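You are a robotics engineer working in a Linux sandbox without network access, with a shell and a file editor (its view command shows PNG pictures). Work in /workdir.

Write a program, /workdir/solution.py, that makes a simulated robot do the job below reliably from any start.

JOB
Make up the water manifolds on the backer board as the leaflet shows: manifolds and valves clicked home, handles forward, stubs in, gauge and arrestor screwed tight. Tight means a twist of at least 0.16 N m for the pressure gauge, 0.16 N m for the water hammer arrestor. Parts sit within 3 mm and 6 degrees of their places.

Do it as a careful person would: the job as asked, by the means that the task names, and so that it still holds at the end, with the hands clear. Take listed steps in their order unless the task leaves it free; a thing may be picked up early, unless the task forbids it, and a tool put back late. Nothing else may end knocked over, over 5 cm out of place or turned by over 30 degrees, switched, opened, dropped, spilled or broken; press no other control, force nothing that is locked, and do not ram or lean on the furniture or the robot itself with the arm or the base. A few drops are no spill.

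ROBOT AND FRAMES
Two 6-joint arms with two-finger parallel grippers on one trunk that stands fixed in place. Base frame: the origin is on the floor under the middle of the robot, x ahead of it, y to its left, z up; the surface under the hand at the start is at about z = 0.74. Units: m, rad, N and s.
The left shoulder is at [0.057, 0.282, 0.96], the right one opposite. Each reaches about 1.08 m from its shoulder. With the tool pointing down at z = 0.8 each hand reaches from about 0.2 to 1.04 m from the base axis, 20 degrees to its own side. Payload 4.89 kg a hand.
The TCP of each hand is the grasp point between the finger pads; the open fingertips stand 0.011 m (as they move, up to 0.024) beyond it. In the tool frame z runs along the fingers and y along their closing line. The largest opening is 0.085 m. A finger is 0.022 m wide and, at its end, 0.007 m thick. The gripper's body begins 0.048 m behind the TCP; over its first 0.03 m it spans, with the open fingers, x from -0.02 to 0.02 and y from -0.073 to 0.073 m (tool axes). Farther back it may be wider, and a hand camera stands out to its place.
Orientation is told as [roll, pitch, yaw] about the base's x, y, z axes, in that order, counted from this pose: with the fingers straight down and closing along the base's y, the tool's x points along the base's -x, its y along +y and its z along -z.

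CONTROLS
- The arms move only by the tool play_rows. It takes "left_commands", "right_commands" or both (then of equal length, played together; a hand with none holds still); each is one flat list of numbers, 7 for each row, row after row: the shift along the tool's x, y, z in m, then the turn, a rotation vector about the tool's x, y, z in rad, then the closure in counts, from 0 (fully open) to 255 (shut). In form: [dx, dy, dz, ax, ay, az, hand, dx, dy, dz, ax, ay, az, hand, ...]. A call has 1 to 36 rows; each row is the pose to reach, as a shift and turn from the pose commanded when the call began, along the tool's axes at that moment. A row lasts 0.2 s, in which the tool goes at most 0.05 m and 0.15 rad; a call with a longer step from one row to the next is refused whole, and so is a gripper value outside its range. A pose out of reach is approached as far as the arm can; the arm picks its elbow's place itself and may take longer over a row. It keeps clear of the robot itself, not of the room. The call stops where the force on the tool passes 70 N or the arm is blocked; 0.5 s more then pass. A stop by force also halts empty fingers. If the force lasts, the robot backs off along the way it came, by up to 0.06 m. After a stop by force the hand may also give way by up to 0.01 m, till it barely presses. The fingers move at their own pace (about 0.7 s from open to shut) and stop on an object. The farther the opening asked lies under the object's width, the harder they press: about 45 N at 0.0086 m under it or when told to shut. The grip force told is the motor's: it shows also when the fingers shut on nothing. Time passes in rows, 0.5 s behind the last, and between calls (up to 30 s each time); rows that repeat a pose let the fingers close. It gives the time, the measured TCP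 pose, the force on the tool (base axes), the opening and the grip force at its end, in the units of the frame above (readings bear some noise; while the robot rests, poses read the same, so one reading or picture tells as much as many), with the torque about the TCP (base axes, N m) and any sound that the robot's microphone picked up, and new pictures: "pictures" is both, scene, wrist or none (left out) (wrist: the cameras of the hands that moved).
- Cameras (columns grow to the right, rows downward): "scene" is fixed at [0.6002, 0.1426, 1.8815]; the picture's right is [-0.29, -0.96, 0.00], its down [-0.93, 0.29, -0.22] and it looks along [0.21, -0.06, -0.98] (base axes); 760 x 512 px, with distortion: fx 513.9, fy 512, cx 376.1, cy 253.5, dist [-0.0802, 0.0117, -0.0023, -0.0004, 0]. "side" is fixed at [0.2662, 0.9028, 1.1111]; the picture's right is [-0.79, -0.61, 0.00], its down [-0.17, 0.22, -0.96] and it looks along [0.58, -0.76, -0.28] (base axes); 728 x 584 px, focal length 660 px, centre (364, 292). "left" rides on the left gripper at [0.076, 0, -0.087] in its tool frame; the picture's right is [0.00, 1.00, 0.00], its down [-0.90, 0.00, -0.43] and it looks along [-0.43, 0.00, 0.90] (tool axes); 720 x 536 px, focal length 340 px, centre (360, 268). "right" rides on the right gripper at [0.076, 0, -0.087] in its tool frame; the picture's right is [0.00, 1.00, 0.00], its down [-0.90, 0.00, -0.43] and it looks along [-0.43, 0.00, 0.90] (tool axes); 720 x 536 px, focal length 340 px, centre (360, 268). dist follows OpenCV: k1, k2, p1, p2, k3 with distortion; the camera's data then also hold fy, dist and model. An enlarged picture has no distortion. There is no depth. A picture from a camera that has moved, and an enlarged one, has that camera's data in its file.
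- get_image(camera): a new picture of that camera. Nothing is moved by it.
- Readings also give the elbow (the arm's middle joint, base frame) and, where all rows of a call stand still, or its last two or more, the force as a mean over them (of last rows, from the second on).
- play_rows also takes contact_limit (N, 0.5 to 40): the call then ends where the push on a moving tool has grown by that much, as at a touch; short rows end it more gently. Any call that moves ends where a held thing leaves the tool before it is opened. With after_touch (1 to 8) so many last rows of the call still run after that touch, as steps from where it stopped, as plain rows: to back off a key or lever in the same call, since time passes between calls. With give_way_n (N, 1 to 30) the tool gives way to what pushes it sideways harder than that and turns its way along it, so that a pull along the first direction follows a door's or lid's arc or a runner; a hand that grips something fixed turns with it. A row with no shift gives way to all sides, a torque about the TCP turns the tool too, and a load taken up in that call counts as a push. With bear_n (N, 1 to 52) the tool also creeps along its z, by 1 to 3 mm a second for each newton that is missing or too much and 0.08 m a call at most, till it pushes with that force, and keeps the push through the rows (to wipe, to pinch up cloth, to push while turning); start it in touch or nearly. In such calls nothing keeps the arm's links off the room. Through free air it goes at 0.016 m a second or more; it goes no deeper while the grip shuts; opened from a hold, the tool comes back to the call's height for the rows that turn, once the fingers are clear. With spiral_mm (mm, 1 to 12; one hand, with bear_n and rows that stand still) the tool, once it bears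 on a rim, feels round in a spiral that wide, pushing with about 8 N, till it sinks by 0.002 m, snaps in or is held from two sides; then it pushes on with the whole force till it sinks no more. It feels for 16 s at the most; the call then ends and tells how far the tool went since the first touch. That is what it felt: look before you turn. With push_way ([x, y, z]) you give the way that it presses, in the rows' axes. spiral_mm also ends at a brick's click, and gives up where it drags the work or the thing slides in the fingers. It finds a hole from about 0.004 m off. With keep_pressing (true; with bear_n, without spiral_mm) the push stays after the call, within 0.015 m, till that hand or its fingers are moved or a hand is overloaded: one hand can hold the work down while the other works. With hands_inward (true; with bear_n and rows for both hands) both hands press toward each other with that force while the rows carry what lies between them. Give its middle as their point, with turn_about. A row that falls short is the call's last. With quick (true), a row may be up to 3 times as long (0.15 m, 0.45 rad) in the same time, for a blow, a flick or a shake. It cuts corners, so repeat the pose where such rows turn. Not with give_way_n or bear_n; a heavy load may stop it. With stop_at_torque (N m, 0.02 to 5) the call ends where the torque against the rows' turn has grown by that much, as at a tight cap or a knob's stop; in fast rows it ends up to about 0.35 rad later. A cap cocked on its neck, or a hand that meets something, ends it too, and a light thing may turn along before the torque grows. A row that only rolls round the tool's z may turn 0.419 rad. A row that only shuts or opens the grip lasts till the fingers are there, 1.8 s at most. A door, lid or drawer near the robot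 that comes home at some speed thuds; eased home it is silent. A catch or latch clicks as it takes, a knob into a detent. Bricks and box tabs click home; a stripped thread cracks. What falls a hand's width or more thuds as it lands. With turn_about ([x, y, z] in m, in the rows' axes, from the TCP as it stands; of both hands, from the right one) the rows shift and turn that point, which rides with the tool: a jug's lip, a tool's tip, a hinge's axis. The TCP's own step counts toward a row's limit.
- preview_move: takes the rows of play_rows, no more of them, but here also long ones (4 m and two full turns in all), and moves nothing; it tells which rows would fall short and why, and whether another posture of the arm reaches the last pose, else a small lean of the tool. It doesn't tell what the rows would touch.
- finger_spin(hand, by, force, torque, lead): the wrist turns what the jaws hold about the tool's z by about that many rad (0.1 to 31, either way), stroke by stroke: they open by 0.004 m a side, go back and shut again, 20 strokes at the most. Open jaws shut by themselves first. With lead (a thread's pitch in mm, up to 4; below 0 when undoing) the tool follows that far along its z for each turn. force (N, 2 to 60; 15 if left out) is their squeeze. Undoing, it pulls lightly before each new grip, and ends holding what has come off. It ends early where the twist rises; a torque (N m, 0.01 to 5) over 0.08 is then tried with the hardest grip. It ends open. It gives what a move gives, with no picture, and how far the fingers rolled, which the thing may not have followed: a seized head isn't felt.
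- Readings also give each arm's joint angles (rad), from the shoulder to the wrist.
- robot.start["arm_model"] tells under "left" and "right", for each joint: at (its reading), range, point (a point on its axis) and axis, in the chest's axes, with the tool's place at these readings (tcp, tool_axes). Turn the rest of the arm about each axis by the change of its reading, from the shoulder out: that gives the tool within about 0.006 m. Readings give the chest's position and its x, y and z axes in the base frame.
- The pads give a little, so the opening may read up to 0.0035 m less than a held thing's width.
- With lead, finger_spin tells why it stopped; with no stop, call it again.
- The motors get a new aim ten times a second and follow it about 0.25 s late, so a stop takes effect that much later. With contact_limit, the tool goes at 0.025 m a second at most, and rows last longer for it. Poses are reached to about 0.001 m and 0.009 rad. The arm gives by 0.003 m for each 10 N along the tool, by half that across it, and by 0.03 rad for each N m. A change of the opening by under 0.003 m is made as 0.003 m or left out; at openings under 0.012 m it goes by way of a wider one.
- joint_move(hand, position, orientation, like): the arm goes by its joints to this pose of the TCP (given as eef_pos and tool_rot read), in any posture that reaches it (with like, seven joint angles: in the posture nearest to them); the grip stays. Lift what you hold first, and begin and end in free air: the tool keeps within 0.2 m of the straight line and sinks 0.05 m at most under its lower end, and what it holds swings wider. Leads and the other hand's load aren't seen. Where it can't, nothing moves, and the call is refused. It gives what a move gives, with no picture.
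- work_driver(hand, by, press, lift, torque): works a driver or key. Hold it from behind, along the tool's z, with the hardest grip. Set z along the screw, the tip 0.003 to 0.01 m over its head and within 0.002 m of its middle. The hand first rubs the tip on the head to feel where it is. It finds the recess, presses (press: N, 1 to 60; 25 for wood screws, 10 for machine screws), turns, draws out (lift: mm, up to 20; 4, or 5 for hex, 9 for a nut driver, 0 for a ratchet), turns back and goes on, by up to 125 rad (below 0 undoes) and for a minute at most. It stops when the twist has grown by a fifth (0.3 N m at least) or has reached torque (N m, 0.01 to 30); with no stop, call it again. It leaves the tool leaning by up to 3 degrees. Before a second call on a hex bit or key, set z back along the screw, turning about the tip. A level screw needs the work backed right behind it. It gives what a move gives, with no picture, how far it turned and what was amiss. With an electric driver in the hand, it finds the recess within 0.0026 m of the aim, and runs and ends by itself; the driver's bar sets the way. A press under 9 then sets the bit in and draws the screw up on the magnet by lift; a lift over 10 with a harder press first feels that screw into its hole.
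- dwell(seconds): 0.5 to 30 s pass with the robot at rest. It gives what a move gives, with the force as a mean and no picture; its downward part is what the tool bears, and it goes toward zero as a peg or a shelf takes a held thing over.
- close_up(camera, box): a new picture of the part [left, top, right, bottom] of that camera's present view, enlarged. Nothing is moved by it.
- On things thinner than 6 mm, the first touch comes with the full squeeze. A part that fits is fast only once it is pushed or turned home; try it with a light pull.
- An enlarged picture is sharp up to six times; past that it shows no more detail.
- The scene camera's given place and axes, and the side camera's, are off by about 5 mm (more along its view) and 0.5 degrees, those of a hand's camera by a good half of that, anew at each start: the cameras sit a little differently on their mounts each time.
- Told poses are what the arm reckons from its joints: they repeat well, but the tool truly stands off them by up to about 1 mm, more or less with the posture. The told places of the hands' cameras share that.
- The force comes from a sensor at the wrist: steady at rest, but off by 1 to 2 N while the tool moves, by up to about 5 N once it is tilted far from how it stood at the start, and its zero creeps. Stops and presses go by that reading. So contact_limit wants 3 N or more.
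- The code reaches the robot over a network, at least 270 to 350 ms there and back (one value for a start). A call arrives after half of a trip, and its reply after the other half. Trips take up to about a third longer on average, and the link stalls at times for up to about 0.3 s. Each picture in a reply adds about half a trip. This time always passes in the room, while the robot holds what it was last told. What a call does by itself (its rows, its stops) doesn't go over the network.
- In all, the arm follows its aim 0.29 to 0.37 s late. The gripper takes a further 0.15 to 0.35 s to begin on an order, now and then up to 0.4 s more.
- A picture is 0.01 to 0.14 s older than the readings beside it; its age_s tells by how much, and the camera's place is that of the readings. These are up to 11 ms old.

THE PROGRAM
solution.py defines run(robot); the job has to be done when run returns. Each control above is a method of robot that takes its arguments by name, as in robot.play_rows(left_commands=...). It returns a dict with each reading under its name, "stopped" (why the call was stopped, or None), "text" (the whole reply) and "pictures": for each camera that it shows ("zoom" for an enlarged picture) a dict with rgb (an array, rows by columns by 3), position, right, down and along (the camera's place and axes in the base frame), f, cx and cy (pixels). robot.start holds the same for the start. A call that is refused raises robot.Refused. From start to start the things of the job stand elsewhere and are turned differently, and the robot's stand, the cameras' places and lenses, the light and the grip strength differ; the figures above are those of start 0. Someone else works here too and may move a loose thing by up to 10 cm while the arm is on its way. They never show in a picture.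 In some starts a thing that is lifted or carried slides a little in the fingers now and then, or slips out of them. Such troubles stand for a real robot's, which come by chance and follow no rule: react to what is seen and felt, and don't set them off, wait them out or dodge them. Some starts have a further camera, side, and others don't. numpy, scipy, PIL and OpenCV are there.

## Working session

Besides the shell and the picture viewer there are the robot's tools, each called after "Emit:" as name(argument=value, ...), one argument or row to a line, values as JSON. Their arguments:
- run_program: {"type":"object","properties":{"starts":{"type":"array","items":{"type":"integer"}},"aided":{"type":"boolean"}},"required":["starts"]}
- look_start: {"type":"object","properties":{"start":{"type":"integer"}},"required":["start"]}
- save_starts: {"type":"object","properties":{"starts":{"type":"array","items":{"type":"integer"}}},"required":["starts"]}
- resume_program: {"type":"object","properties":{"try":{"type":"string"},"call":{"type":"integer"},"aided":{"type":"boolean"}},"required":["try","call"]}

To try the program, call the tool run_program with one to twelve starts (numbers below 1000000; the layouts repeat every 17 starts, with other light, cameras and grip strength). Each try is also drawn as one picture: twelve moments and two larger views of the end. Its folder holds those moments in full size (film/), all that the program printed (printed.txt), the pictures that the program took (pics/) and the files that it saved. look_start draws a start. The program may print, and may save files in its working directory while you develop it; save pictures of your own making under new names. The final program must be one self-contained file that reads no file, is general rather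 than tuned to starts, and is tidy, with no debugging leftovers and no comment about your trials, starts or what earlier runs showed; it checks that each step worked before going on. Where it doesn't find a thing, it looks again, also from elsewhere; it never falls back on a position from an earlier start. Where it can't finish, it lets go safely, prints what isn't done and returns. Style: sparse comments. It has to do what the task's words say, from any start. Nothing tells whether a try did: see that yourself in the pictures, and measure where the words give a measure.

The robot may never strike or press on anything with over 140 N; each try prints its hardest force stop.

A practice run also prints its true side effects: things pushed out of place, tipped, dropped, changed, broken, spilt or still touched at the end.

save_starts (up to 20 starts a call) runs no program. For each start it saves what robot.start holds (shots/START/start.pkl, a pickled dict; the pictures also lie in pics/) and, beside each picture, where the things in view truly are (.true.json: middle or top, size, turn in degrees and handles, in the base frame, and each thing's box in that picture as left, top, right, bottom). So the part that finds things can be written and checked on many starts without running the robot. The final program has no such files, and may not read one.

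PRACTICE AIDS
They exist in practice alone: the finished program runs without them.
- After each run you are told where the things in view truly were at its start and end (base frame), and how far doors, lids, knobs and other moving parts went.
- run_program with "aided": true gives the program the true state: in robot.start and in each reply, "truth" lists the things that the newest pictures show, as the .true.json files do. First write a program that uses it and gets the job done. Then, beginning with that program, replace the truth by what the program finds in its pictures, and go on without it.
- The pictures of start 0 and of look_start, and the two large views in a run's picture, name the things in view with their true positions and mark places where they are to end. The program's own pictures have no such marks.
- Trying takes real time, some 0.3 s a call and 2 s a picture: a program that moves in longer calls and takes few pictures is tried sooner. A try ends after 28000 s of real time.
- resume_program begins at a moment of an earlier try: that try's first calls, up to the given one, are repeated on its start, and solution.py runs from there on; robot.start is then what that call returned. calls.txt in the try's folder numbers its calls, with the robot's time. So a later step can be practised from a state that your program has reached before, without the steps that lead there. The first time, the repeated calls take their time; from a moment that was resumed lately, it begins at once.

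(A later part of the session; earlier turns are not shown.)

```bash
cd /workdir && cat src/h_plan.py src/i_hands.py
```

```text
# ---------------------------------------------------------------- choosing how to move a part

HOVER, LIFT, STRAIGHT = 65 * MM, 45 * MM, 30 * MM
PLAY, TIGHT_PLAY = 7 * MM, 3.5 * MM
MOST_LEAN = 62 * DEG
SEAT_LEAN = {'manifold': 32 * DEG, 'valve': 32 * DEG, 'stub': 47 * DEG, 'screw': 1 * DEG}
LEG, FAIR = 1.5, 4.8
Move = collections.namedtuple('Move', 'cost arm tool width target final')


@functools.cache
def grips(kind):
    """Tool poses in the part's frame that keep the hand clear of the rest of it, with widths, costs and firmness."""
    shape, found = kind.shape, []
    for hold in kind.holds:
        most = 180 if kind.sort == 'screw' else 90
        roll, tilt, depth = (a.ravel() for a in np.meshgrid(
            np.arange(hold.rolls) * 2 * np.pi / hold.rolls, np.arange(-most, most + 1, 15) * DEG,
            np.array([10, 7.5, 5.5, 3, 1]) * MM))
        width = hold.width * MM
        tools = (shift(np.array(hold.at) * MM) @ hold.frame @ turn(EZ, roll) @ turn(EY, tilt) @ DOWN
                 @ shift(np.outer(depth - fingertip(width), EZ)))
        cover = depth * abs(np.sin(tilt)) + 8.5 * MM * abs(np.cos(tilt))
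        good = (cover > 2.9 * MM) & ((depth > 2 * MM) | (width < 0.02))
        for opening in (width + 4 * MM, width + 2 * PLAY):
            for points, least in zip(gripper_points(round(opening / MM)), (1 * MM, 4 * MM)):
                for k in np.flatnonzero(good):
                    at = apply(tools[k], points)
                    at = at[(abs(at - shape.middle) < np.ptp(shape.corners, axis=0) / 2 + least).all(1)]
                    good[k] = (shape.distance(at) > least).all()
        cost = hold.cost + (10 * MM - depth) * 60 + 1.5 * (cover < 5.4 * MM) + (depth < 5 * MM) * (width > 0.02)
        if kind.sort == 'valve':
            cost += 0.5 * ramp(-tools[:, 1, 0], 0.5, -0.3)
        found.append((tools[good], np.full(good.sum(), width), cost[good], np.full(good.sum(), hold.firm)))
    return [np.concatenate(column) for column in zip(*found)]


def lean_cost(tools):
    slope = lean(tools @ DOWN)
    return np.where(slope < MOST_LEAN, slope + slope ** 2, np.inf)


def entry_room(tools, opening, terrain):
    """Clearance of the open hand on its way in."""
    return np.min([hand_room(tools @ shift(-back * HOVER * EZ), opening, terrain) for back in (0, 0.25, 0.5, 1)], 0)


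def roomy(tool, width, terrain):
    """How wide the jaws may open round something of this width."""
    fits = entry_room(tool[None], width + 2 * PLAY, terrain)[0] > 0.5 * MM
    return width + 2 * (PLAY if fits else TIGHT_PLAY)


def strain(arm, tools, widths, terrain):
    """What it costs to take or leave a part at these tool poses; infinite where it cannot be done."""
    cost, widths = lean_cost(tools), np.broadcast_to(widths, len(tools))
    for back, up in ((0, 0), (HOVER, 0), (0, STRAIGHT)):
        k = np.flatnonzero(cost < np.inf)
        if len(k):
            poses = shift(up * EZ) @ tools[k] @ shift(-back * EZ)
            room, reachable = arm_room(arm, poses, terrain)
            far = np.where(arm.joints(arm.leaned(poses, 8 * DEG))[1], 0.7, np.inf) if back else np.inf
            cost[k] += np.where(room > 0, 0.5 * ramp(room, 0.02, 0), np.inf) + np.where(reachable, 0, far)
    for width in np.unique(widths):
        for measure, play, lack in ((hand_room, 0, np.inf), (entry_room, TIGHT_PLAY, np.inf), (entry_room, PLAY, 1.5)):
            k = np.flatnonzero((cost < np.inf) & (widths == width))
            if len(k):
                room = measure(tools[k], width + 2 * play, terrain)
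                cost[k] += np.where(room > 0.5 * MM, 0.2 * ramp(room, 5 * MM, 0), lack)
    q = arm.joints(tools)[0]
    slack = np.minimum(q - JOINT_LOW, JOINT_HIGH - q)
    return cost + 0.6 * ramp(slack, 0.45, 0).sum(-1) + 0.05 * abs(q[..., 5])


class Planner:
    """Finds a way to a seat: in one move, or by putting the part on the bench and gripping it anew."""

    def __init__(self, bench, part, seat, without=None):
        self.bench, self.part, self.kind = bench, part, part.kind
        self.terrain = bench.terrain(part, without)
        self.seats = seat @ turn(EZ, np.arange(24 if part.kind.round else 1) * 15 * DEG)
        if part.kind.sort == 'stub':
            self.seats = np.concatenate([self.seats, self.seats @ DOWN])
        self.known = {}
        tools, _, _, firm = grips(self.kind)
        steep = firm & (lean(seat @ tools @ DOWN) < SEAT_LEAN[self.kind.sort])
        self.finishers = [arm for arm in bench.arms if (self.takes(arm, seat)[steep] < np.inf).any()]

    def takes(self, arm, T):
        key = arm.name, T.tobytes()
            tools, widths, costs, _ = grips(self.kind)
            tools = T @ tools
            costs = costs + strain(arm, tools, widths, self.terrain)
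            for move in self.bench.failures:
                alike = (tools[:, :3, :3] * move.tool[:3, :3]).sum((1, 2)) > 2.7
                costs += 2 * (alike & (norm(tools[:, :3, 3] - move.tool[:3, 3], axis=1) < 0.03) & (move.arm is arm))
            self.known[key] = costs

    def takers(self, T):
        return [arm for arm in self.bench.arms if self.takes(arm, T).min() < np.inf]

    def move(self, source, targets, final=False):
        tools, widths, _, firm = grips(self.kind)
        moves = []
        for arm in self.bench.arms:
            take = np.where(firm | (not final), self.takes(arm, source), np.inf)
            target, k = (a.ravel() for a in np.meshgrid(np.arange(len(targets)), np.flatnonzero(take < np.inf)))
            ends = targets[target] @ tools[k]
            order = np.argsort(take[k] + lean_cost(ends))
            order = order[lean(ends[order] @ DOWN) < (SEAT_LEAN[self.kind.sort] if final else MOST_LEAN)]
            order = order[arm.joints(ends[order])[1]] if len(order) else order
            for n in range(0, min(len(order), 1200), 300):
                chunk = order[n:n + 300]
                cost = take[k[chunk]] + strain(arm, ends[chunk], widths[k[chunk]], self.terrain)
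                if cost.min() < np.inf:
                    best = chunk[cost.argmin()]
                    moves.append(Move(cost.min(), arm, source @ tools[k[best]], widths[k[best]],
                                      targets[target[best]], final))
                    break
        return min(moves, key=lambda move: move.cost, default=None)

    def stands(self, rest, near, arms, away=0.0):
        """Batches of poses on the ten free spots that are handiest for these arms and for those that can finish."""
        bench, terrain, shape = self.bench, self.terrain, self.part.shape
        spots = grid(np.arange(bench.front + 0.07, 1.0, 0.02), np.arange(bench.right + 0.08, bench.left - 0.08, 0.02),
                     bench.top).reshape(-1, 3)
        space = terrain.height(ndimage.distance_transform_edt(terrain.fine < bench.top + 5 * MM) * terrain.CELL, spots)
        for spot in bench.bad_spots:
            space = np.minimum(space, norm((spots - spot)[:, :2], axis=1) - 0.04)
        stretch = sum(np.min([abs(norm((spots - arm.base)[:, :2], axis=1) - 0.66) for arm in group], axis=0).clip(0.1)
                      for group in (arms, self.finishers or arms))
        edge = np.min([spots[:, 0] - bench.front, spots[:, 1] - bench.right, bench.left - spots[:, 1]], axis=0)
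        cost = (1.2 * ramp(space, 0.1, 0.03) + ramp(edge, 0.17, 0.05) + 8 * stretch
                + norm(spots - near, axis=1) + norm(spots - self.seats[0, :3, 3], axis=1))
        cost[(space < 0.035) | (norm(spots - near, axis=1) < away)] = np.inf
        outline, count = np.vstack([shape.corners, shape.skin[:200]]), 0
        while cost.min() < np.inf and count < 10:
            spot = spots[cost.argmin()]
            cost[norm(spots - spot, axis=1) < 0.07] = np.inf
            poses = shift(spot) @ turn(EZ, np.arange(24) * 15 * DEG) @ rest
            points = apply(poses, outline)
            free = (terrain.height(terrain.ample, points) < bench.top + 0.02) & (points[..., 0] > bench.front + 0.02)
            if free.all(1).any():
                count += 1
                yield poses[free.all(1)]

    def stopovers(self, source):
        """The attitudes in which the part may be put down on its way, the present one last."""
        kind = self.kind
        others = [kind.rests[-1] @ DOWN] * (kind.sort == 'valve') + [LYING] * (kind is self.bench.kinds['gauge'])
        return kind.rests + [kind.rested(T) for T in (*others, source)]

    def plan(self, source, legs):
        """The first move of a good way with so many legs, with the cost of the whole way."""
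        arms = self.takers(source)
        if not (arms and self.finishers):
            return None
        if legs == 1:
            return self.move(source, self.seats, True)
        best = None
        for rest in self.stopovers(source) if legs > 2 else self.kind.rests[:1]:
            tries = 0
            for poses in self.stands(rest, source[:3, 3], arms):
                for _ in range(3):
                    move = self.move(source, poses) if len(poses) else None
                    if move is None:
                        break
                    onward = self.plan(move.target, legs - 1)
                    if onward and (best is None or move.cost + onward.cost + LEG < best.cost):
                        best = move._replace(cost=move.cost + onward.cost + LEG)
                    if best and best.cost < FAIR * (legs - 1) + LEG:
                        return best
                    tries += 3 if best else 1
                    poses = poses[[gap(T, move.target)[1] > 40 * DEG for T in poses]]
                if tries > 24 // legs ** 2 + 3:
                    break
        return best

    def aside(self):
        """A move that takes the part well away from where it is."""
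        arms = self.takers(self.part.T)
        for rest in self.stopovers(self.part.T) * bool(arms):
            for poses in self.stands(rest, self.part.middle, arms, 0.15):
                move = self.move(self.part.T, poses)
                if move:
                    return move
        return None

    def hindered(self, shifts):
        """Whether the part is in something else after each of these shifts."""
        points = apply(self.part.T, self.part.shape.skin[:200]) + np.vstack([np.zeros(3), shifts])[:, None]
        depth = np.full(points.shape[:2], np.inf)
        for shape, T in self.bench.bodies(self.part):
            local = apply(inv(T), points)
            near = (abs(local - shape.middle) < np.ptp(shape.corners, axis=0) / 2).all(-1)
            depth[near] = np.minimum(depth[near], shape.distance(local[near]))
        return ((depth[1:] < -2.5 * MM) & (depth[0] > -1 * MM)).any(1)

    def covered(self):
        return self.hindered(np.outer(np.arange(8, 100, 8) * MM, EZ)).any()

    def push(self):
        """A stroke of the shut fingertips that takes the part into the open: the arm, its tool pose, the shift."""
        bench, terrain, part = self.bench, self.terrain, self.part
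        skin, strokes = apply(part.T, part.shape.skin[:400]), []
        for way in apply(turn(EZ, np.arctan2(*part.T[1::-1, 2]) + np.arange(24) * 15 * DEG), EX):
            shifts = np.outer(np.arange(1, 25) * 10 * MM, way)
            ends = part.middle + shifts
            free = np.cumprod(~self.hindered(shifts) & (ends[:, 0] > bench.front + 0.05) & (ends[:, 0] < 1.0))
            gains = (terrain.height(terrain.wide, skin) - terrain.height(terrain.wide, skin + shifts[:, None])).mean(1)
            outlook = (free * (gains - 0.25 * norm(shifts, axis=1))).max()
            for k in (0, 1, 3, 7):
                if free[k] and all(norm(ends[k] - place) > 15 * MM for place in part.pushed_from):
                    taken = bool(self.takers(shift(shifts[k]) @ part.T))
                    strokes.append((taken + outlook + 0.2 * gains[k] + 0.1 * norm(shifts[k]), shifts[k]))
        angles = np.meshgrid(range(0, 360, 15), range(-45, 46, 15), (0, -20, 20))
        heading, tilt, cant = (a.ravel() * DEG for a in angles)
        postures = (shift(np.outer(8.5 * MM * (abs(np.sin(tilt)) + abs(np.sin(cant))), EZ)) @ turn(EZ, heading)
                    @ turn(EY, tilt) @ turn(EX, cant) @ DOWN @ shift(-fingertip(SHUT) * EZ))
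        with_part = bench.terrain()
        for _, stroke in sorted(strokes, key=lambda pair: -pair[0]):
            way, across = unit(stroke), np.cross(EZ, unit(stroke))
            for aside, up in itertools.product(np.array([0, -6, 6, -14, 14, -26, 26]) * MM, np.array([5, 12, 22]) * MM):
                tip = np.r_[part.middle[:2], skin[:, 2].min() + up] + aside * across
                met = skin[(abs((skin - tip) @ across) < 8 * MM) & (skin[:, 2] > tip[2] + 3 * MM)]
                if len(met) < 15:
                    continue
                tools = shift(tip + (((met - tip) @ way).min() - 17 * MM) * way) @ postures
                path = stroke + 7 * MM * way
                for share in np.linspace(0, 1, 6):
                    tools = tools[hand_room(shift(share * path) @ tools, 4 * MM, terrain) > 0.5 * MM]
                for arm in bench.arms * bool(len(tools)):
                    cost = strain(arm, tools, SHUT, with_part) + strain(arm, shift(path) @ tools, SHUT, terrain)
                    if cost.min() < np.inf:
                        return arm, tools[cost.argmin()], path
        return None

    def put_down(self, arm):
        """A free spot for the part as it now sits in the hand."""
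        T = arm.tool @ arm.in_hand
        for rest in (*(rest @ twin for rest in self.kind.rests for twin in self.kind.twins), self.kind.rested(T)):
            for poses in self.stands(rest, T[:3, 3], [arm]):
                if self.kind.round:
                    poses = (poses[:, None] @ turn(EZ, np.arange(12) * 30 * DEG)).reshape(-1, 4, 4)
                cost = strain(arm, poses @ inv(arm.in_hand), arm.width, self.terrain)
                if cost.min() < np.inf:
                    return poses[cost.argmin()]
        raise Setback(f'there is no place to put the {self.part.name} down')


# ---------------------------------------------------------------- handling parts

class Hands(Lookout):
    def sight(self, arm, part):
        """Corrects a loose part's pose from a close look, searching round about if need be."""
        kind, others = part.kind, self.bodies(part)
        view = self.hand_view(arm, apply(part.T, part.shape.corners))
        T, sure = kind.relocate(part.T, [view], RESTING, others, part.handled is None)
        if sure < SURE + 0.1:
            tilted = kind.relocate(T if sure > FOUND else part.T, [view], ANYHOW, others, True)
            tilted = self.settled(part.shape, *tilted, view, others)
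            T, sure = tilted if tilted[1] > sure + 0.06 else (T, sure)
        log('sight', part.name, sure, (apply(T, part.shape.middle) - part.middle) * 1e3, gap(kind.nearest(T, part.T), part.T)[1] / DEG, view=view, body=(part.shape, T))
        if sure < SURE:
            view = self.hand_view(arm, [part.middle], 0.15)
            for found in self.find_parts(kind, 1, view, self.area_round(part.middle, 0.15), True, self.things(part)):
                T, sure = found if found[1] > sure + 0.05 else (T, sure)
            log(' wide', sure, (apply(T, part.shape.middle) - part.middle) * 1e3, view=view, body=(part.shape, T))
        if sure < FOUND:
            raise Lost(part)
        part.seen_at(T)

    def examine(self, kind):
        """Takes a close look at all loose parts of a kind."""
        for part in self.loose():
            if part.kind is kind and part.T is not None:
                arm = self.arms[int(part.middle[1] < 0)]
                self.go_and_look(arm, part.middle, 0.2, 0, 20 * DEG)
                self.sight(arm, part)

    def look_in_hand(self, arm, also=()):
        """Finds how the part sits in the fingers; gives the view."""
        part, kind = arm.held, arm.held.kind
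        view = self.hand_view(arm, [*apply(arm.tool @ arm.in_hand, part.shape.corners), *also])
        expected = arm.tool @ arm.in_hand
        T, sure = max(kind.fitted(expected, [view], ANYHOW, reaches=(1.2, 1, 0.8)),
                      kind.relocate(expected, [view], ANYHOW), key=lambda pair: pair[1])
        if sure < SURE:
            slides = shift(grid(*[np.arange(-20, 21, 4) * MM] * 2, 0).reshape(-1, 3)[:, [0, 2, 1]])
            swings = about(15 * MM * EZ, turn(EY, np.arange(-75, 76, 7.5) * DEG))
            poses = (arm.tool @ slides[:, None] @ swings @ arm.in_hand).reshape(-1, 4, 4)
            scores = StuffMap(view, expected[:3, 3]).score(part.shape, poses)
            for k in np.argsort(-scores)[:40:10]:
                other = kind.refine(poses[k], [view], ANYHOW)
                T, sure = other if other[1] > sure + (0.03 if other[1] > SURE else 0.12) else (T, sure)
        log('in hand', part.name, sure, arm.tool[:3, :3].T @ (apply(T, part.shape.middle) - apply(expected, part.shape.middle)) * 1e3, arm.tool[:3, :3].T @ rotvec(kind.nearest(T, expected) @ inv(expected)) / DEG, view=view, body=(part.shape, T))
        if sure < FOUND:
            raise Setback(f'the {part.name} cannot be made out in the hand')
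        arm.in_hand = inv(arm.tool) @ (T if kind.sort == 'screw' else kind.nearest(T, expected))
        view.blockers.append((part.shape, T))
        return view

    def reach_in(self, arm, part, tool):
        """Brings the open jaws from the hover pose round the part."""
        arm.glide(tool @ shift(-0.7 * HOVER * EZ))
        if arm.glide(tool, contact_limit=6):
            if gap(arm.tool, tool)[0] > 5 * MM:
                self.withdraw(arm)
                raise Lost(part, 'has something in the way')
            arm.play([arm.tool @ shift(-1.5 * MM * EZ)] * 2)

    def take(self, part, move):
        """Picks the part up; gives False if the look at it calls for another plan."""
        arm, before, terrain = move.arm, part.T, self.terrain(part)
        self.travel(arm, move.tool @ shift(-HOVER * EZ), roomy(move.tool, move.width, terrain))
        self.sight(arm, part)
        tool = (part.kind.nearest(part.T, before) if part.kind.round else part.T) @ inv(before) @ move.tool
        far, turned = gap(tool, move.tool)
        if far > 15 * MM or turned > 10 * DEG or hand_room(tool[None], arm.opening, terrain)[0] < -1 * MM:
            return False
        self.reach_in(arm, part, tool)
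        opening = arm.opening
        arm.grip(SHUT)
        log('grip', arm.width * 1e3, arm.force)
        if not -4 * MM < arm.width - move.width < 2.5 * MM:
            arm.grip(max(opening, arm.width + 2 * TIGHT_PLAY))
            self.withdraw(arm)
            raise Lost(part, 'was not between the fingers')
        arm.held, arm.in_hand = part, inv(arm.tool) @ part.T
        arm.glide(shift(LIFT * EZ) @ arm.tool, 0.5)
        return True

    def nudge(self, part, arm, tool, path):
        """Pushes a part along with the shut fingertips."""
        self.travel(arm, tool @ shift(-HOVER * EZ), SHUT)
        self.reach_in(arm, part, tool)
        part.pushed_from.append(part.middle)
        arm.glide(shift(path) @ arm.tool, contact_limit=5)
        part.left_at(shift((arm.tool - tool)[:3, 3] * [1, 1, 0] - 7 * MM * unit(path)) @ part.T)
        log('drag', path * 1e3, (arm.tool - tool)[:3, 3] * 1e3)
        arm.glide(shift(-3 * MM * unit(path)) @ arm.tool)
        self.withdraw(arm)

    def aimed(self, arm, target, height):
        """The tool pose that holds the part so high over the target."""
        return shift(height * EZ) @ arm.held.kind.nearest(target, arm.tool @ arm.in_hand) @ inv(arm.in_hand)

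    def aim(self, arm, target, height):
        """Brings the part over the target, provided that the hand has room all the way down."""
        tools = np.array([self.aimed(arm, target, h) for h in np.linspace(0, min(height, STRAIGHT), 3)])
        terrain = self.terrain()
        room, reachable = arm_room(arm, tools, terrain)
        if min(room.min() + 0.015, hand_room(tools, arm.width, terrain).min() + 2 * MM) < 0 or not reachable.all():
            raise Setback(f'the {arm.held.name} sits badly in the hand')
        arm.glide(self.aimed(arm, target, height), 0.4)

    def withdraw(self, arm):
        arm.glide(arm.tool @ shift(-HOVER * EZ), 0.5)

    def release(self, arm, width):
        part, arm.held = arm.held, None
        part.left_at(arm.tool @ arm.in_hand)
        arm.grip(roomy(arm.tool, width, self.terrain(part)))
        self.withdraw(arm)

    def stand(self, arm, target, seen=True):
        """Sets the held part down on the bench."""
        def height():
            return (arm.tool @ arm.in_hand)[2, 3] - target[2, 3]

        part = arm.held
        self.travel(arm, shift(30 * MM * EZ) @ target @ inv(arm.in_hand))
        if seen:
            self.look_in_hand(arm)
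            self.aim(arm, target, 12 * MM)
        arm.creep(-(height() + 6 * MM) * EZ)
        log('stand', height() * 1e3)
        if seen and height() > 6 * MM:
            self.look_in_hand(arm)
        if seen and height() > 6 * MM:
            self.bad_spots.append(target[:3, 3])
            arm.glide(shift(30 * MM * EZ) @ arm.tool, 0.5)
            raise Setback(f'something lies where the {part.name} was to stand')
        self.release(arm, arm.width)
        part.seen_at(target)
        self.sight(arm, part)
```

```bash
cd /workdir && cat src/j_job.py; cat exp/full.py exp/dev.py mk tools/ed.py tools/env.py tools/rec.py tools/rep.sh
```

```text
# ---------------------------------------------------------------- the job

ENGAGED = {'manifold': 14 * MM, 'screw': 12 * MM, 'valve': 21 * MM, 'stub': 21 * MM}
CLICKING = ('manifold', 'valve')
TIGHT, PITCH = 0.26, 1.8


class Fitter(Hands):
    def next_move(self, seat):
        """The next move towards filling the seat, and the part to be moved; that may be one in the way."""
        goal = self.board.T @ seat.place
        parts = [part for part in self.loose() if part.kind is seat.kind and part.T is not None]
        planners = [planner for planner in (Planner(self, part, goal) for part in parts) if not planner.covered()]
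        moves = []
        for legs, good in ((1, FAIR + LEG), (2, 2 * FAIR + LEG), (3, np.inf)):
            for planner in planners:
                moves += [(move, planner.part) for move in [planner.plan(planner.part.T, legs)] if move]
            if any(move.cost < good for move, _ in moves):
                return min(moves, key=lambda pair: pair[0].cost)
        for planner in planners:
            move = planner.aside() if planner.finishers else None
            if move:
                return move, planner.part
        for part in [planner.part for planner in planners]:
            others = [other for other in self.loose() if other is not part and other.T is not None]
            others.sort(key=lambda other: norm(other.middle - [part.middle, goal[:3, 3]], axis=1).min())
            for other in others[:3]:
                planner = Planner(self, part, goal, other)
                if any(planner.plan(part.T, legs) for legs in (1, 2, 3)):
                    move = Planner(self, other, goal).aside()
                    if move:
                        return move, other
        return None

    def locate_seat(self, seat, view):
        """The seat's pose, from how the thing that it is on appears in this view."""
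        host = seat.host.part if seat.host else self.board
        T, sure = host.kind.relocate(host.T, [view], ON_BOARD, self.bodies(host))
        log('host', host.name, sure, (apply(T, host.shape.middle) - host.middle) * 1e3, rotvec(T @ inv(host.T)) / DEG, view=view, body=(host.shape, T))
        if sure < FOUND:
            raise Lost(self.board)
        if host is self.board:
            self.move_board(T)
        goal = self.board.T @ seat.place
        goal[:2, 3] = (T @ inv(host.T) @ goal)[:2, 3]
        return goal

    def proud(self, arm, goal):
        """How high the held part still is over its seat."""
        return arm.tool[2, 3] - self.aimed(arm, goal, 0)[2, 3]

    def enter(self, arm, seat):
        """Lines the held part up by sight and lets it in as far as it goes with a light push."""
        sort, depth = seat.kind.sort, ENGAGED[seat.kind.sort]
        rim = depth - (2.5 if sort == 'screw' else 6) * MM
        for _ in range(3):
            self.check_board(arm)
            for height in (16 * MM, 7 * MM):
                view = self.look_in_hand(arm, [(self.board.T @ seat.place)[:3, 3] - 0.05 * EZ])
                goal = self.locate_seat(seat, view)
                self.aim(arm, goal, depth + height)
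            idle = arm.force
            log('over', (arm.tool - self.aimed(arm, goal, 0))[:3, 3] * 1e3)
            arm.creep(-(self.proud(arm, goal) + 4 * MM) * EZ)
            arm.bear(8 if sort == 'screw' else 14)
            log('entered', (arm.tool - self.aimed(arm, goal, 0))[:3, 3] * 1e3, arm.force - idle)
            if rim < self.proud(arm, goal) < depth + 5 * MM:
                arm.unload(idle)
                arm.bear(10, 3, spiral_mm=4)
                log('spiral', (arm.tool - self.aimed(arm, goal, 0))[:3, 3] * 1e3, arm.force - idle)
            if self.proud(arm, goal) < rim:
                return goal, idle
            arm.unload(idle)
            arm.glide(self.aimed(arm, goal, LIFT), 0.4)
        raise Setback(f'the {seat.kind.name} does not go in')

    def comes_off(self, arm):
        """Tries the held part with a light pull, and lifts it clear if it follows."""
        if arm.creep(12 * MM * EZ, 6):
            arm.glide(shift(-1.5 * MM * EZ) @ arm.tool)
            return False
        arm.glide(shift(LIFT * EZ) @ arm.tool, 0.3)
        return True

    def screw_down(self, arm, goal):
        """Turns the held part until it is tight. One that binds too early is taken off again."""
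        wanted, rolled = self.proud(arm, goal) / (PITCH * MM) * 2 * np.pi, 0
        for _ in range(2):
            stopped = arm.call(self.robot.finger_spin, hand=arm.name, by=16, force=25, torque=TIGHT, lead=PITCH)
            rolled += arm.reply['fingers rolled']
            if stopped:
                break
        log('screwed', wanted, rolled, stopped, arm.heard)
        if stopped and rolled < wanted - 2.5 * np.pi:
            arm.call(self.robot.finger_spin, hand=arm.name, by=-rolled - 4, force=40, lead=-PITCH)
            arm.grip(SHUT)
            if self.comes_off(arm):
                raise Setback(f'the {arm.held.name} bound on its thread')
        return 'twist' in str(stopped)

    def click_in(self, arm, goal, idle):
        """Pushes the held part home as hard as the grip allows. A valve that meets no catch is upside down."""
        if arm.held.kind.sort == 'valve' and 'snap' not in arm.heard and self.proud(arm, goal) < 3.3 * MM:
            arm.bear(24)
            arm.unload(idle)
            if 'snap' not in arm.heard and self.comes_off(arm):
                arm.in_hand = arm.in_hand @ DOWN
                raise Setback(f'the {arm.held.name} was upside down')
        for force in (24, 31):
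            if 'snap' not in arm.heard:
                arm.bear(force)
                log('bear', force, (arm.tool - self.aimed(arm, goal, 0))[:3, 3] * 1e3, arm.force - idle)
        arm.unload(idle)
        return 'snap' in arm.heard

    def press_home(self, arm, part):
        """Presses with the fingertips on a part, or on what stands on it; tells whether it clicked."""
        point = part.middle
        if part.kind.sort == 'manifold':
            point = apply(part.T, (LENGTH[part.kind.stuff] / 2 - 5) * MM * EX)
        stack = [other for other in self.mounted() if norm((other.middle - point)[:2]) < 0.01]
        top = max(stack + [part], key=lambda other: other.middle[2])
        point[2], opening = apply(top.T, top.shape.corners)[:, 2].max(), 13 * MM * (top.kind.sort == 'valve')
        heading, tilt = (a.ravel() for a in np.meshgrid(np.arange(24) * 15 * DEG, np.arange(-30, 31, 10) * DEG))
        tips = np.outer(np.sign(tilt), -8.5 * MM * EX) + fingertip(opening) * EZ
        tools = shift(point + 10 * MM * EZ) @ turn(EZ, heading) @ turn(EY, tilt) @ DOWN @ shift(-tips)
        cost = strain(arm, tools, opening, self.terrain(top)) + abs(tilt)
        if cost.min() == np.inf:
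            return False
        self.travel(arm, shift(15 * MM * EZ) @ tools[cost.argmin()], opening)
        arm.play([arm.tool] * 2)
        idle, arm.heard = arm.force, ''
        arm.creep(-30 * MM * EZ)
        for _ in range(11):
            if 'snap' not in arm.heard and arm.force[2] - idle[2] < 48:
                arm.play(shift(np.outer([1, 2, 3, 3], -0.9 * MM * EZ)) @ arm.tool)
                log('press', (arm.tool - tools[cost.argmin()])[:3, 3] * 1e3, arm.force - idle)
        arm.unload(idle)
        self.withdraw(arm)
        return 'snap' in arm.heard

    def inspect(self, arm, part):
        """How a mounted part sits: its pose, and its distance and turn from its place."""
        views = []
        for again in (False, True):
            if again:
                self.go_and_look(arm, part.middle, 0.2, 45 * DEG, 45 * DEG)
                if not self.check_board(arm):
                    raise Lost(self.board)
            views.append(self.hand_view(arm, apply(part.T, part.shape.corners), 0.025))
            T, sure = part.kind.relocate(part.T, views, ANYHOW, self.bodies(part), again)
            T = part.kind.nearest(T, part.T)
            off, turned = norm(apply(T, part.shape.middle) - part.middle), gap(T, part.T)[1]
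            log('SEATED', part.name, sure, (apply(T, part.shape.middle) - part.middle) * 1e3, rotvec(T @ inv(part.T)) / DEG, view=views[-1], body=(part.shape, T))
            if sure > LIKELY and off < 3.5 * MM and turned < 4 * DEG:
                break
        return T, (off if sure > FOUND else np.inf), turned

    def set_handle(self, arm, part, T):
        """Turns a seated valve, seen at T, until its handle faces forward."""
        tools, widths, costs, firm = grips(part.kind)
        terrain = self.terrain(part)
        costs = costs[firm] + sum(strain(arm, U @ tools[firm], widths[firm], terrain) for U in (T, part.T))
        if costs.min() < np.inf:
            hold = T @ tools[firm][costs.argmin()]
            self.travel(arm, hold @ shift(-HOVER * EZ), roomy(hold, 26 * MM, terrain))
            self.reach_in(arm, part, hold)
            opening = arm.opening
            arm.grip(SHUT)
            arm.glide(about(T[:3, 3], turn(EZ, rotvec(part.T @ inv(T))[2])) @ arm.tool, 0.1)
            arm.grip(opening)
            self.withdraw(arm)

    def confirm(self, arm, seat):
        """Checks a mounted part and sets right what can be. One that is loose is to be mounted anew."""
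        part, sort = seat.part, seat.kind.sort
        T, off, turned = self.inspect(arm, part)
        if sort in CLICKING and off < 10 * MM and (seat.suspect or not seat.fast):
            seat.fast |= self.press_home(arm, part)
            seat.suspect = False
            T, off, turned = self.inspect(arm, part)
        for _ in range(3):
            if seat.fast and sort == 'valve' and off < 5 * MM and abs(rotvec(T @ inv(part.T))[2]) > 3 * DEG:
                self.set_handle(arm, part, T)
                T, off, turned = self.inspect(arm, part)
        seat.done = seat.fast and off < 5 * MM and turned < 6 * DEG
        if not seat.done and (sort == 'stub' or not seat.fast):
            seat.part = part.place = None
            raise Lost(part, 'does not sit right')
        if not seat.done:
            raise Stuck(f'the {part.name} is fast but does not sit right')

    def mount(self, arm, seat, target):
        part, sort, width = arm.held, seat.kind.sort, arm.width
        self.travel(arm, shift(LIFT * EZ) @ target @ inv(arm.in_hand))
        arm.heard = ''
        goal, idle = self.enter(arm, seat)
        if sort in CLICKING:
            seat.fast = self.click_in(arm, goal, idle)
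        else:
            arm.unload(idle)
            seat.fast = sort == 'stub' or self.screw_down(arm, goal)
        self.release(arm, width)
        seat.part, part.place = part, inv(self.board.T) @ goal
        self.move_board(self.board.T)
        self.confirm(arm, seat)

    def work_free(self, seat):
        """Pushes a part for this seat that cannot be taken where it lies."""
        for part in self.loose():
            if part.kind is seat.kind and part.T is not None:
                stroke = Planner(self, part, self.board.T @ seat.place).push()
                if stroke:
                    self.nudge(part, *stroke)
                    return self.examine(seat.kind)
        raise Stuck(f'no {seat.kind.name} is found that the hands can take')

    def advance(self, seat):
        """One step towards having the seat filled and checked."""
        if seat.part:
            arm = self.arms[int(seat.part.middle[1] < 0)]
            self.go_and_look(arm, seat.part.middle, 0.2, 0, 15 * DEG)
            return self.confirm(arm, seat)
        self.cramped = False
        choice = self.next_move(seat)
        if choice is None:
            self.examine(seat.kind)
            self.cramped = True
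            choice = self.next_move(seat)
        if choice is None:
            return self.work_free(seat)
        move, part = choice
        log('move', part.name, move.arm.name, move.cost, lean(move.tool @ DOWN) / DEG, part.middle * 1e3, 'final' if move.final else move.target[:3, 3] * 1e3)
        try:
            if not self.take(part, move):
                return
            if move.final:
                self.mount(move.arm, seat, move.target)
            else:
                self.stand(move.arm, move.target)
        except Setback:
            self.failures.append(move)
            raise

    def empty_hands(self):
        for arm in self.arms:
            if arm.held:
                try:
                    self.stand(arm, Planner(self, arm.held, arm.tool @ arm.in_hand).put_down(arm), seen=False)
                except Blocked:
                    self.back_out(arm)
                    raise

    def doubt(self, near):
        """Has the valves and stubs near a point checked again."""
        for seat in self.seats:
            if seat.part and seat.kind.sort in ('valve', 'stub'):
                seat.done &= norm((seat.part.middle - near)[:2]) > 0.1

    def next_seat(self):
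        if any(arm.popped for arm in self.arms):
            for seat in self.seats:
                if seat.part and seat.kind.sort in CLICKING:
                    seat.done, seat.suspect = False, True
            for arm in self.arms:
                arm.popped = False
        return next((seat for seat in self.seats
                     if not seat.done and seat.patience > 0 and (seat.host is None or seat.host.part)), None)

    def work(self):
        lost, unsure = set(), True
        while seat := self.next_seat():
            seat.patience -= 1
            try:
                if unsure:
                    self.empty_hands()
                    self.survey(lost)
                    lost, unsure = set(), False
                self.advance(seat)
            except (Setback, ValueError, IndexError) as setback:
                log('SETBACK', setback)
                unsure, seat.patience = True, seat.patience - 10 * isinstance(setback, Stuck)
                if isinstance(setback, Lost):
                    lost.add(setback.thing)
                    self.doubt(setback.place)

    def finish(self):
        for _ in range(5):
            try:
                self.empty_hands()
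                for arm in self.arms:
                    self.park(arm)
                break
            except (Setback, ValueError, IndexError) as setback:
                print(f'While clearing the hands: {setback}.')


def run(robot):
    fitter = Fitter(robot)
    try:
        fitter.work()
    finally:
        fitter.finish()
        undone = [seat.kind.name for seat in fitter.seats if not seat.done]
        print('Not done: ' + ', '.join(undone) if undone else 'Done.')


_run=run
def run(robot):
    try:
        _run(Counter(robot))
    except Exception:
        traceback.print_exc(file=__import__('sys').stdout)
    pickle.dump(_recs,open('rec.pkl','wb'))
    print(' '*2200+'.')


import pickle, traceback
np.set_printoptions(precision=2,suppress=True,linewidth=200)
_n=[0]
def _f(x):
    if isinstance(x,(float,np.floating)): return f'{x:.4g}'
    if isinstance(x,tuple): return '('+' '.join(_f(y) for y in x)+')'
    return str(x)
def log(*a,view=None,body=None,bodies=()):
    tag=''
    if view is not None:
        _n[0]+=1; tag=f'[{_n[0]}]'; _recs[_n[0]]=view.rec
        im=np.clip(view.levels[0],0,255).astype(np.uint8).copy()
        bl,view.blockers=view.blockers,view.blockers[:1]
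        for shape,T in ([body] if body else [])+list(bodies):
            at=outline(shape,T,view,(),700)[0]
            for u,v in view.project(at).round().astype(int): cv2.circle(im,(int(u),int(v)),1,(0,255,0),-1)
        view.blockers=bl
        cv2.imwrite(f'v{_n[0]:03d}.jpg',im[...,::-1],[1,80])
    print(f'{_clock():.0f}',*[_f(x) for x in a],tag,flush=True)
_arms=[]
_init=Arm.__init__
def _i(s,*a): _init(s,*a); _arms.append(s)
Arm.__init__=_i
def _clock(): return max([a.reply.get('time_s',0) for a in _arms] or [0])

class Counter:
    def __init__(s,r,n=0): s.r,s.n,s.start,s.Refused=r,n,r.start,r.Refused
    def __getattr__(s,k):
        f=getattr(s.r,k)
        def g(**kw):
            s.n+=1
            try: out=f(**kw)
            except s.Refused as e: print('REFUSED',k,str(e)[:200]); raise
            odd=[l[:150] for l in out['text'].split('\n') if l and not l.startswith(('left_','right_','chest','time_s','left j','right j','pictures','zoom','stops so far','hardest press')) and 'as much as was asked' not in l] if k!='close_up' else []
            if odd: print('   >',k,odd,flush=True)
            return out
        return g
_recs={}; _keys=[]
def _state(b):
    things=(b.board,b.leaflet,b.block,*b.parts); ix=lambda t:None if t is None else things.index(t)
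    return dict(things=[(t.T,t.place,t.handled) for t in things],seats=[(ix(s.part),s.fast,s.done) for s in b.seats],
      arms=[dict(mount=a.mount,tool=a.tool,width=a.width,opening=a.opening,held=ix(a.held),in_hand=a.in_hand,camera_places=[a.told_camera]) for a in b.arms],
      bench={k:getattr(b,k) for k in('front','right','left','scene_mount','cramped')}|{'tints':dict(b.tints)})
def _wrap():
    enlarge,hand,scene=Lookout.enlarge,Lookout.hand_view,Lookout.scene_view
    def e(s,*a):
        p=enlarge(s,*a); _keys.append((p['cx'],p['cy'],p['f'],*p['position'],float(p['rgb'][::9,::9].sum()))); return p
    def h(s,arm,*a):
        v=hand(s,arm,*a); v.rec=dict(_state(s),arm=arm.name,keys=_keys[-1:],tint=v.tint); return v
    def c(s):
        v=scene(s); v.rec=dict(_state(s),arm=None,keys=_keys[-9:],tint=v.tint); return v
    Lookout.enlarge,Lookout.hand_view,Lookout.scene_view=e,h,c
_wrap()
#!/bin/sh
# mk exp.py [state.pkl]
cd /workdir; cat src/[a-j]_*.py exp/dev.py "$1" > solution.py
[ -n "$2" ] && python -c "
import base64,zlib,sys
print('STATE=%r'%base64.b64encode(zlib.compress(open('$2','rb').read())))" >> solution.py
python -m py_compile solution.py
class F:
    def __init__(s,n):
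        import glob; s.p=glob.glob(f'/workdir/src/{n}_*.py')[0] if len(n)==1 else '/workdir/'+n; s.s=open(s.p).read()
    def __call__(s,a,b):
        assert s.s.count(a)>=1,('missing',a); assert s.s.count(a)==1,('many',a); s.s=s.s.replace(a,b); open(s.p,'w').write(s.s); return s
    def cut(s,a,b,new):
        i=s.s.index(a); j=s.s.index(b,i+1) if b else len(s.s); s.s=s.s[:i]+new+s.s[j:]; open(s.p,'w').write(s.s); return s
import sys,pickle,time,glob; sys.path.insert(0,'/workdir/tools')
from truth import *
for f in sorted(glob.glob('/workdir/src/[a-j]_*.py'))+['/workdir/tools/dbg.py','/workdir/tools/fake.py']: exec(compile(open(f).read(),f,'exec'))
def log(*a,**k): pass
# rebuilds views of a dev run from its overlays
import re,os
from util import load
_small={}
def picfor(run,n):
    sm=lambda f:cv2.resize(cv2.imread(f),(36,27),interpolation=cv2.INTER_AREA).astype(float)
    if run not in _small:
        fs=sorted(glob.glob(f'{run}/pics/*zoom.png')); _small[run]=fs,np.array([sm(f) for f in fs])
    fs,S=_small[run]; return fs[abs(S-sm(f'{run}/v{n:03d}.jpg')).mean((1,2,3)).argmin()]
def mounts(run):
    out={}
    for l in open(run+'/printed.txt'):
        m=re.match(r'\d+ calibrate (\w+) \[.*?\] \[(.*?)\] \[(.*?)\]',l)
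        if m: out[m[1]]=shift(np.array(m[2].split(),float)*MM)@spin(np.array(m[3].split(),float)*DEG)
    return out
def viewfor(run,n,arm,tintn,width=42):
    s=int(run.split('start')[1]); a=Arm(Replay(start(0)),arm); M=mounts(run)[arm]
    v=View(load(picfor(run,n)),None,M)
    v.tint=bench_tint([View(load(f),None,M) for f in sorted(glob.glob(f'{run}/pics/*zoom.png'))[tintn:tintn+5]],.74,[])
    v.blockers=[(gripper_shape(width),v.told@inv(a.told_camera))]; return v
_index={}
def recorded(run,n,cls=None):
    """the fitter and the view as they were at overlay n of a dev run"""
    import json
    if run not in _index:
        fs=sorted(glob.glob(f'{run}/pics/*zoom.png')); J=[json.load(open(f[:-4]+'.json')) for f in fs]
        _index[run]=fs,np.array([[j['cx'],j['cy'],j['f'],*j['position']] for j in J]),pickle.load(open(run+'/rec.pkl','rb'))
    fs,K,recs=_index[run]; r=recs[n]; pics=[]
    for key in r['keys']:
        d=(abs(K-key[:6])*[1,1,1,1e3,1e3,1e3]).max(1); c=[load(fs[i]) for i in np.flatnonzero(d<d.min()+.3)]
        pics.append(min(c,key=lambda p:abs(p['rgb'][::9,::9].sum()-key[6])))
    st=start(0); st['pictures']=dict(st['pictures']); b=(cls or Fitter)(Replay(st,pics)); things=(b.board,b.leaflet,b.block,*b.parts)
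    for t,(T,p,h) in zip(things,r['things']): t.T,t.place,t.handled=T,p,h
    for s,(p,f,d) in zip(b.seats,r['seats']): s.part,s.fast,s.done=None if p is None else things[p],f,d
    for a,d in zip(b.arms,r['arms']):
        vars(a).update(d); a.held=None if d['held'] is None else things[d['held']]
        b.robot.state[a.name+'_eef_pos']=a.tool[:3,3]; b.robot.state[a.name+'_tool_rot']=Rotation.from_matrix((a.tool@DOWN)[:3,:3]).as_euler('xyz'); b.robot.state[a.name+'_width']=a.width
    vars(b).update(r['bench'])
    if r['arm']:
        arm=b.arms[r['arm']=='right']; v=View(pics[0],r['tint'],arm.mount); v.blockers=[(gripper_shape(round(arm.width/MM)),arm.tool)]
    else:
        arm=None; st['pictures']['scene']=dict(st['pictures']['scene'],**{k:pics[0][k] for k in('position','right','down','along')}); v=b.scene_view()
    b.robot.pics=pics*3
    return b,arm,v
#!/bin/sh
# rep.sh run : only the notable lines
for d in /workdir/runs/$1_*; do echo "== $d"; python - $d <<'P'
import sys,re
n=0
for l in open(sys.argv[1]+'/printed.txt'):
    l=l.rstrip(); w=l.split()
    if not w: continue
    if re.match(r'\d+ move',l): n+=1; last=l; continue
    if re.match(r'\d+ (host|over|grip|entered|stand|bear|spot|calibrate|in hand|sight|SEATED)',l):
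        m=re.match(r'\d+ (host|in hand|sight|SEATED) [a-z ]+ ([\d.]+) \[([^\]]*)\] ?\[?([^\[\]]*)',l)
        if not m: continue
        d=max(abs(float(x)) for x in m[3].split()); a=max(abs(float(x)) for x in m[4].split())
        if float(m[2])>.7 and d<(6 if m[1]=='sight' else 3) and a<(3 if m[1]=='SEATED' else 6): continue
    if re.match(r'\d+ press',l) or 'held thing left' in l or not l.strip(' .'): continue
    if 'heard: snap' in l and 'stopped' not in l or 'finger_spin' in l: continue
    print(l[:190])
print(n,'moves')
P
done
```

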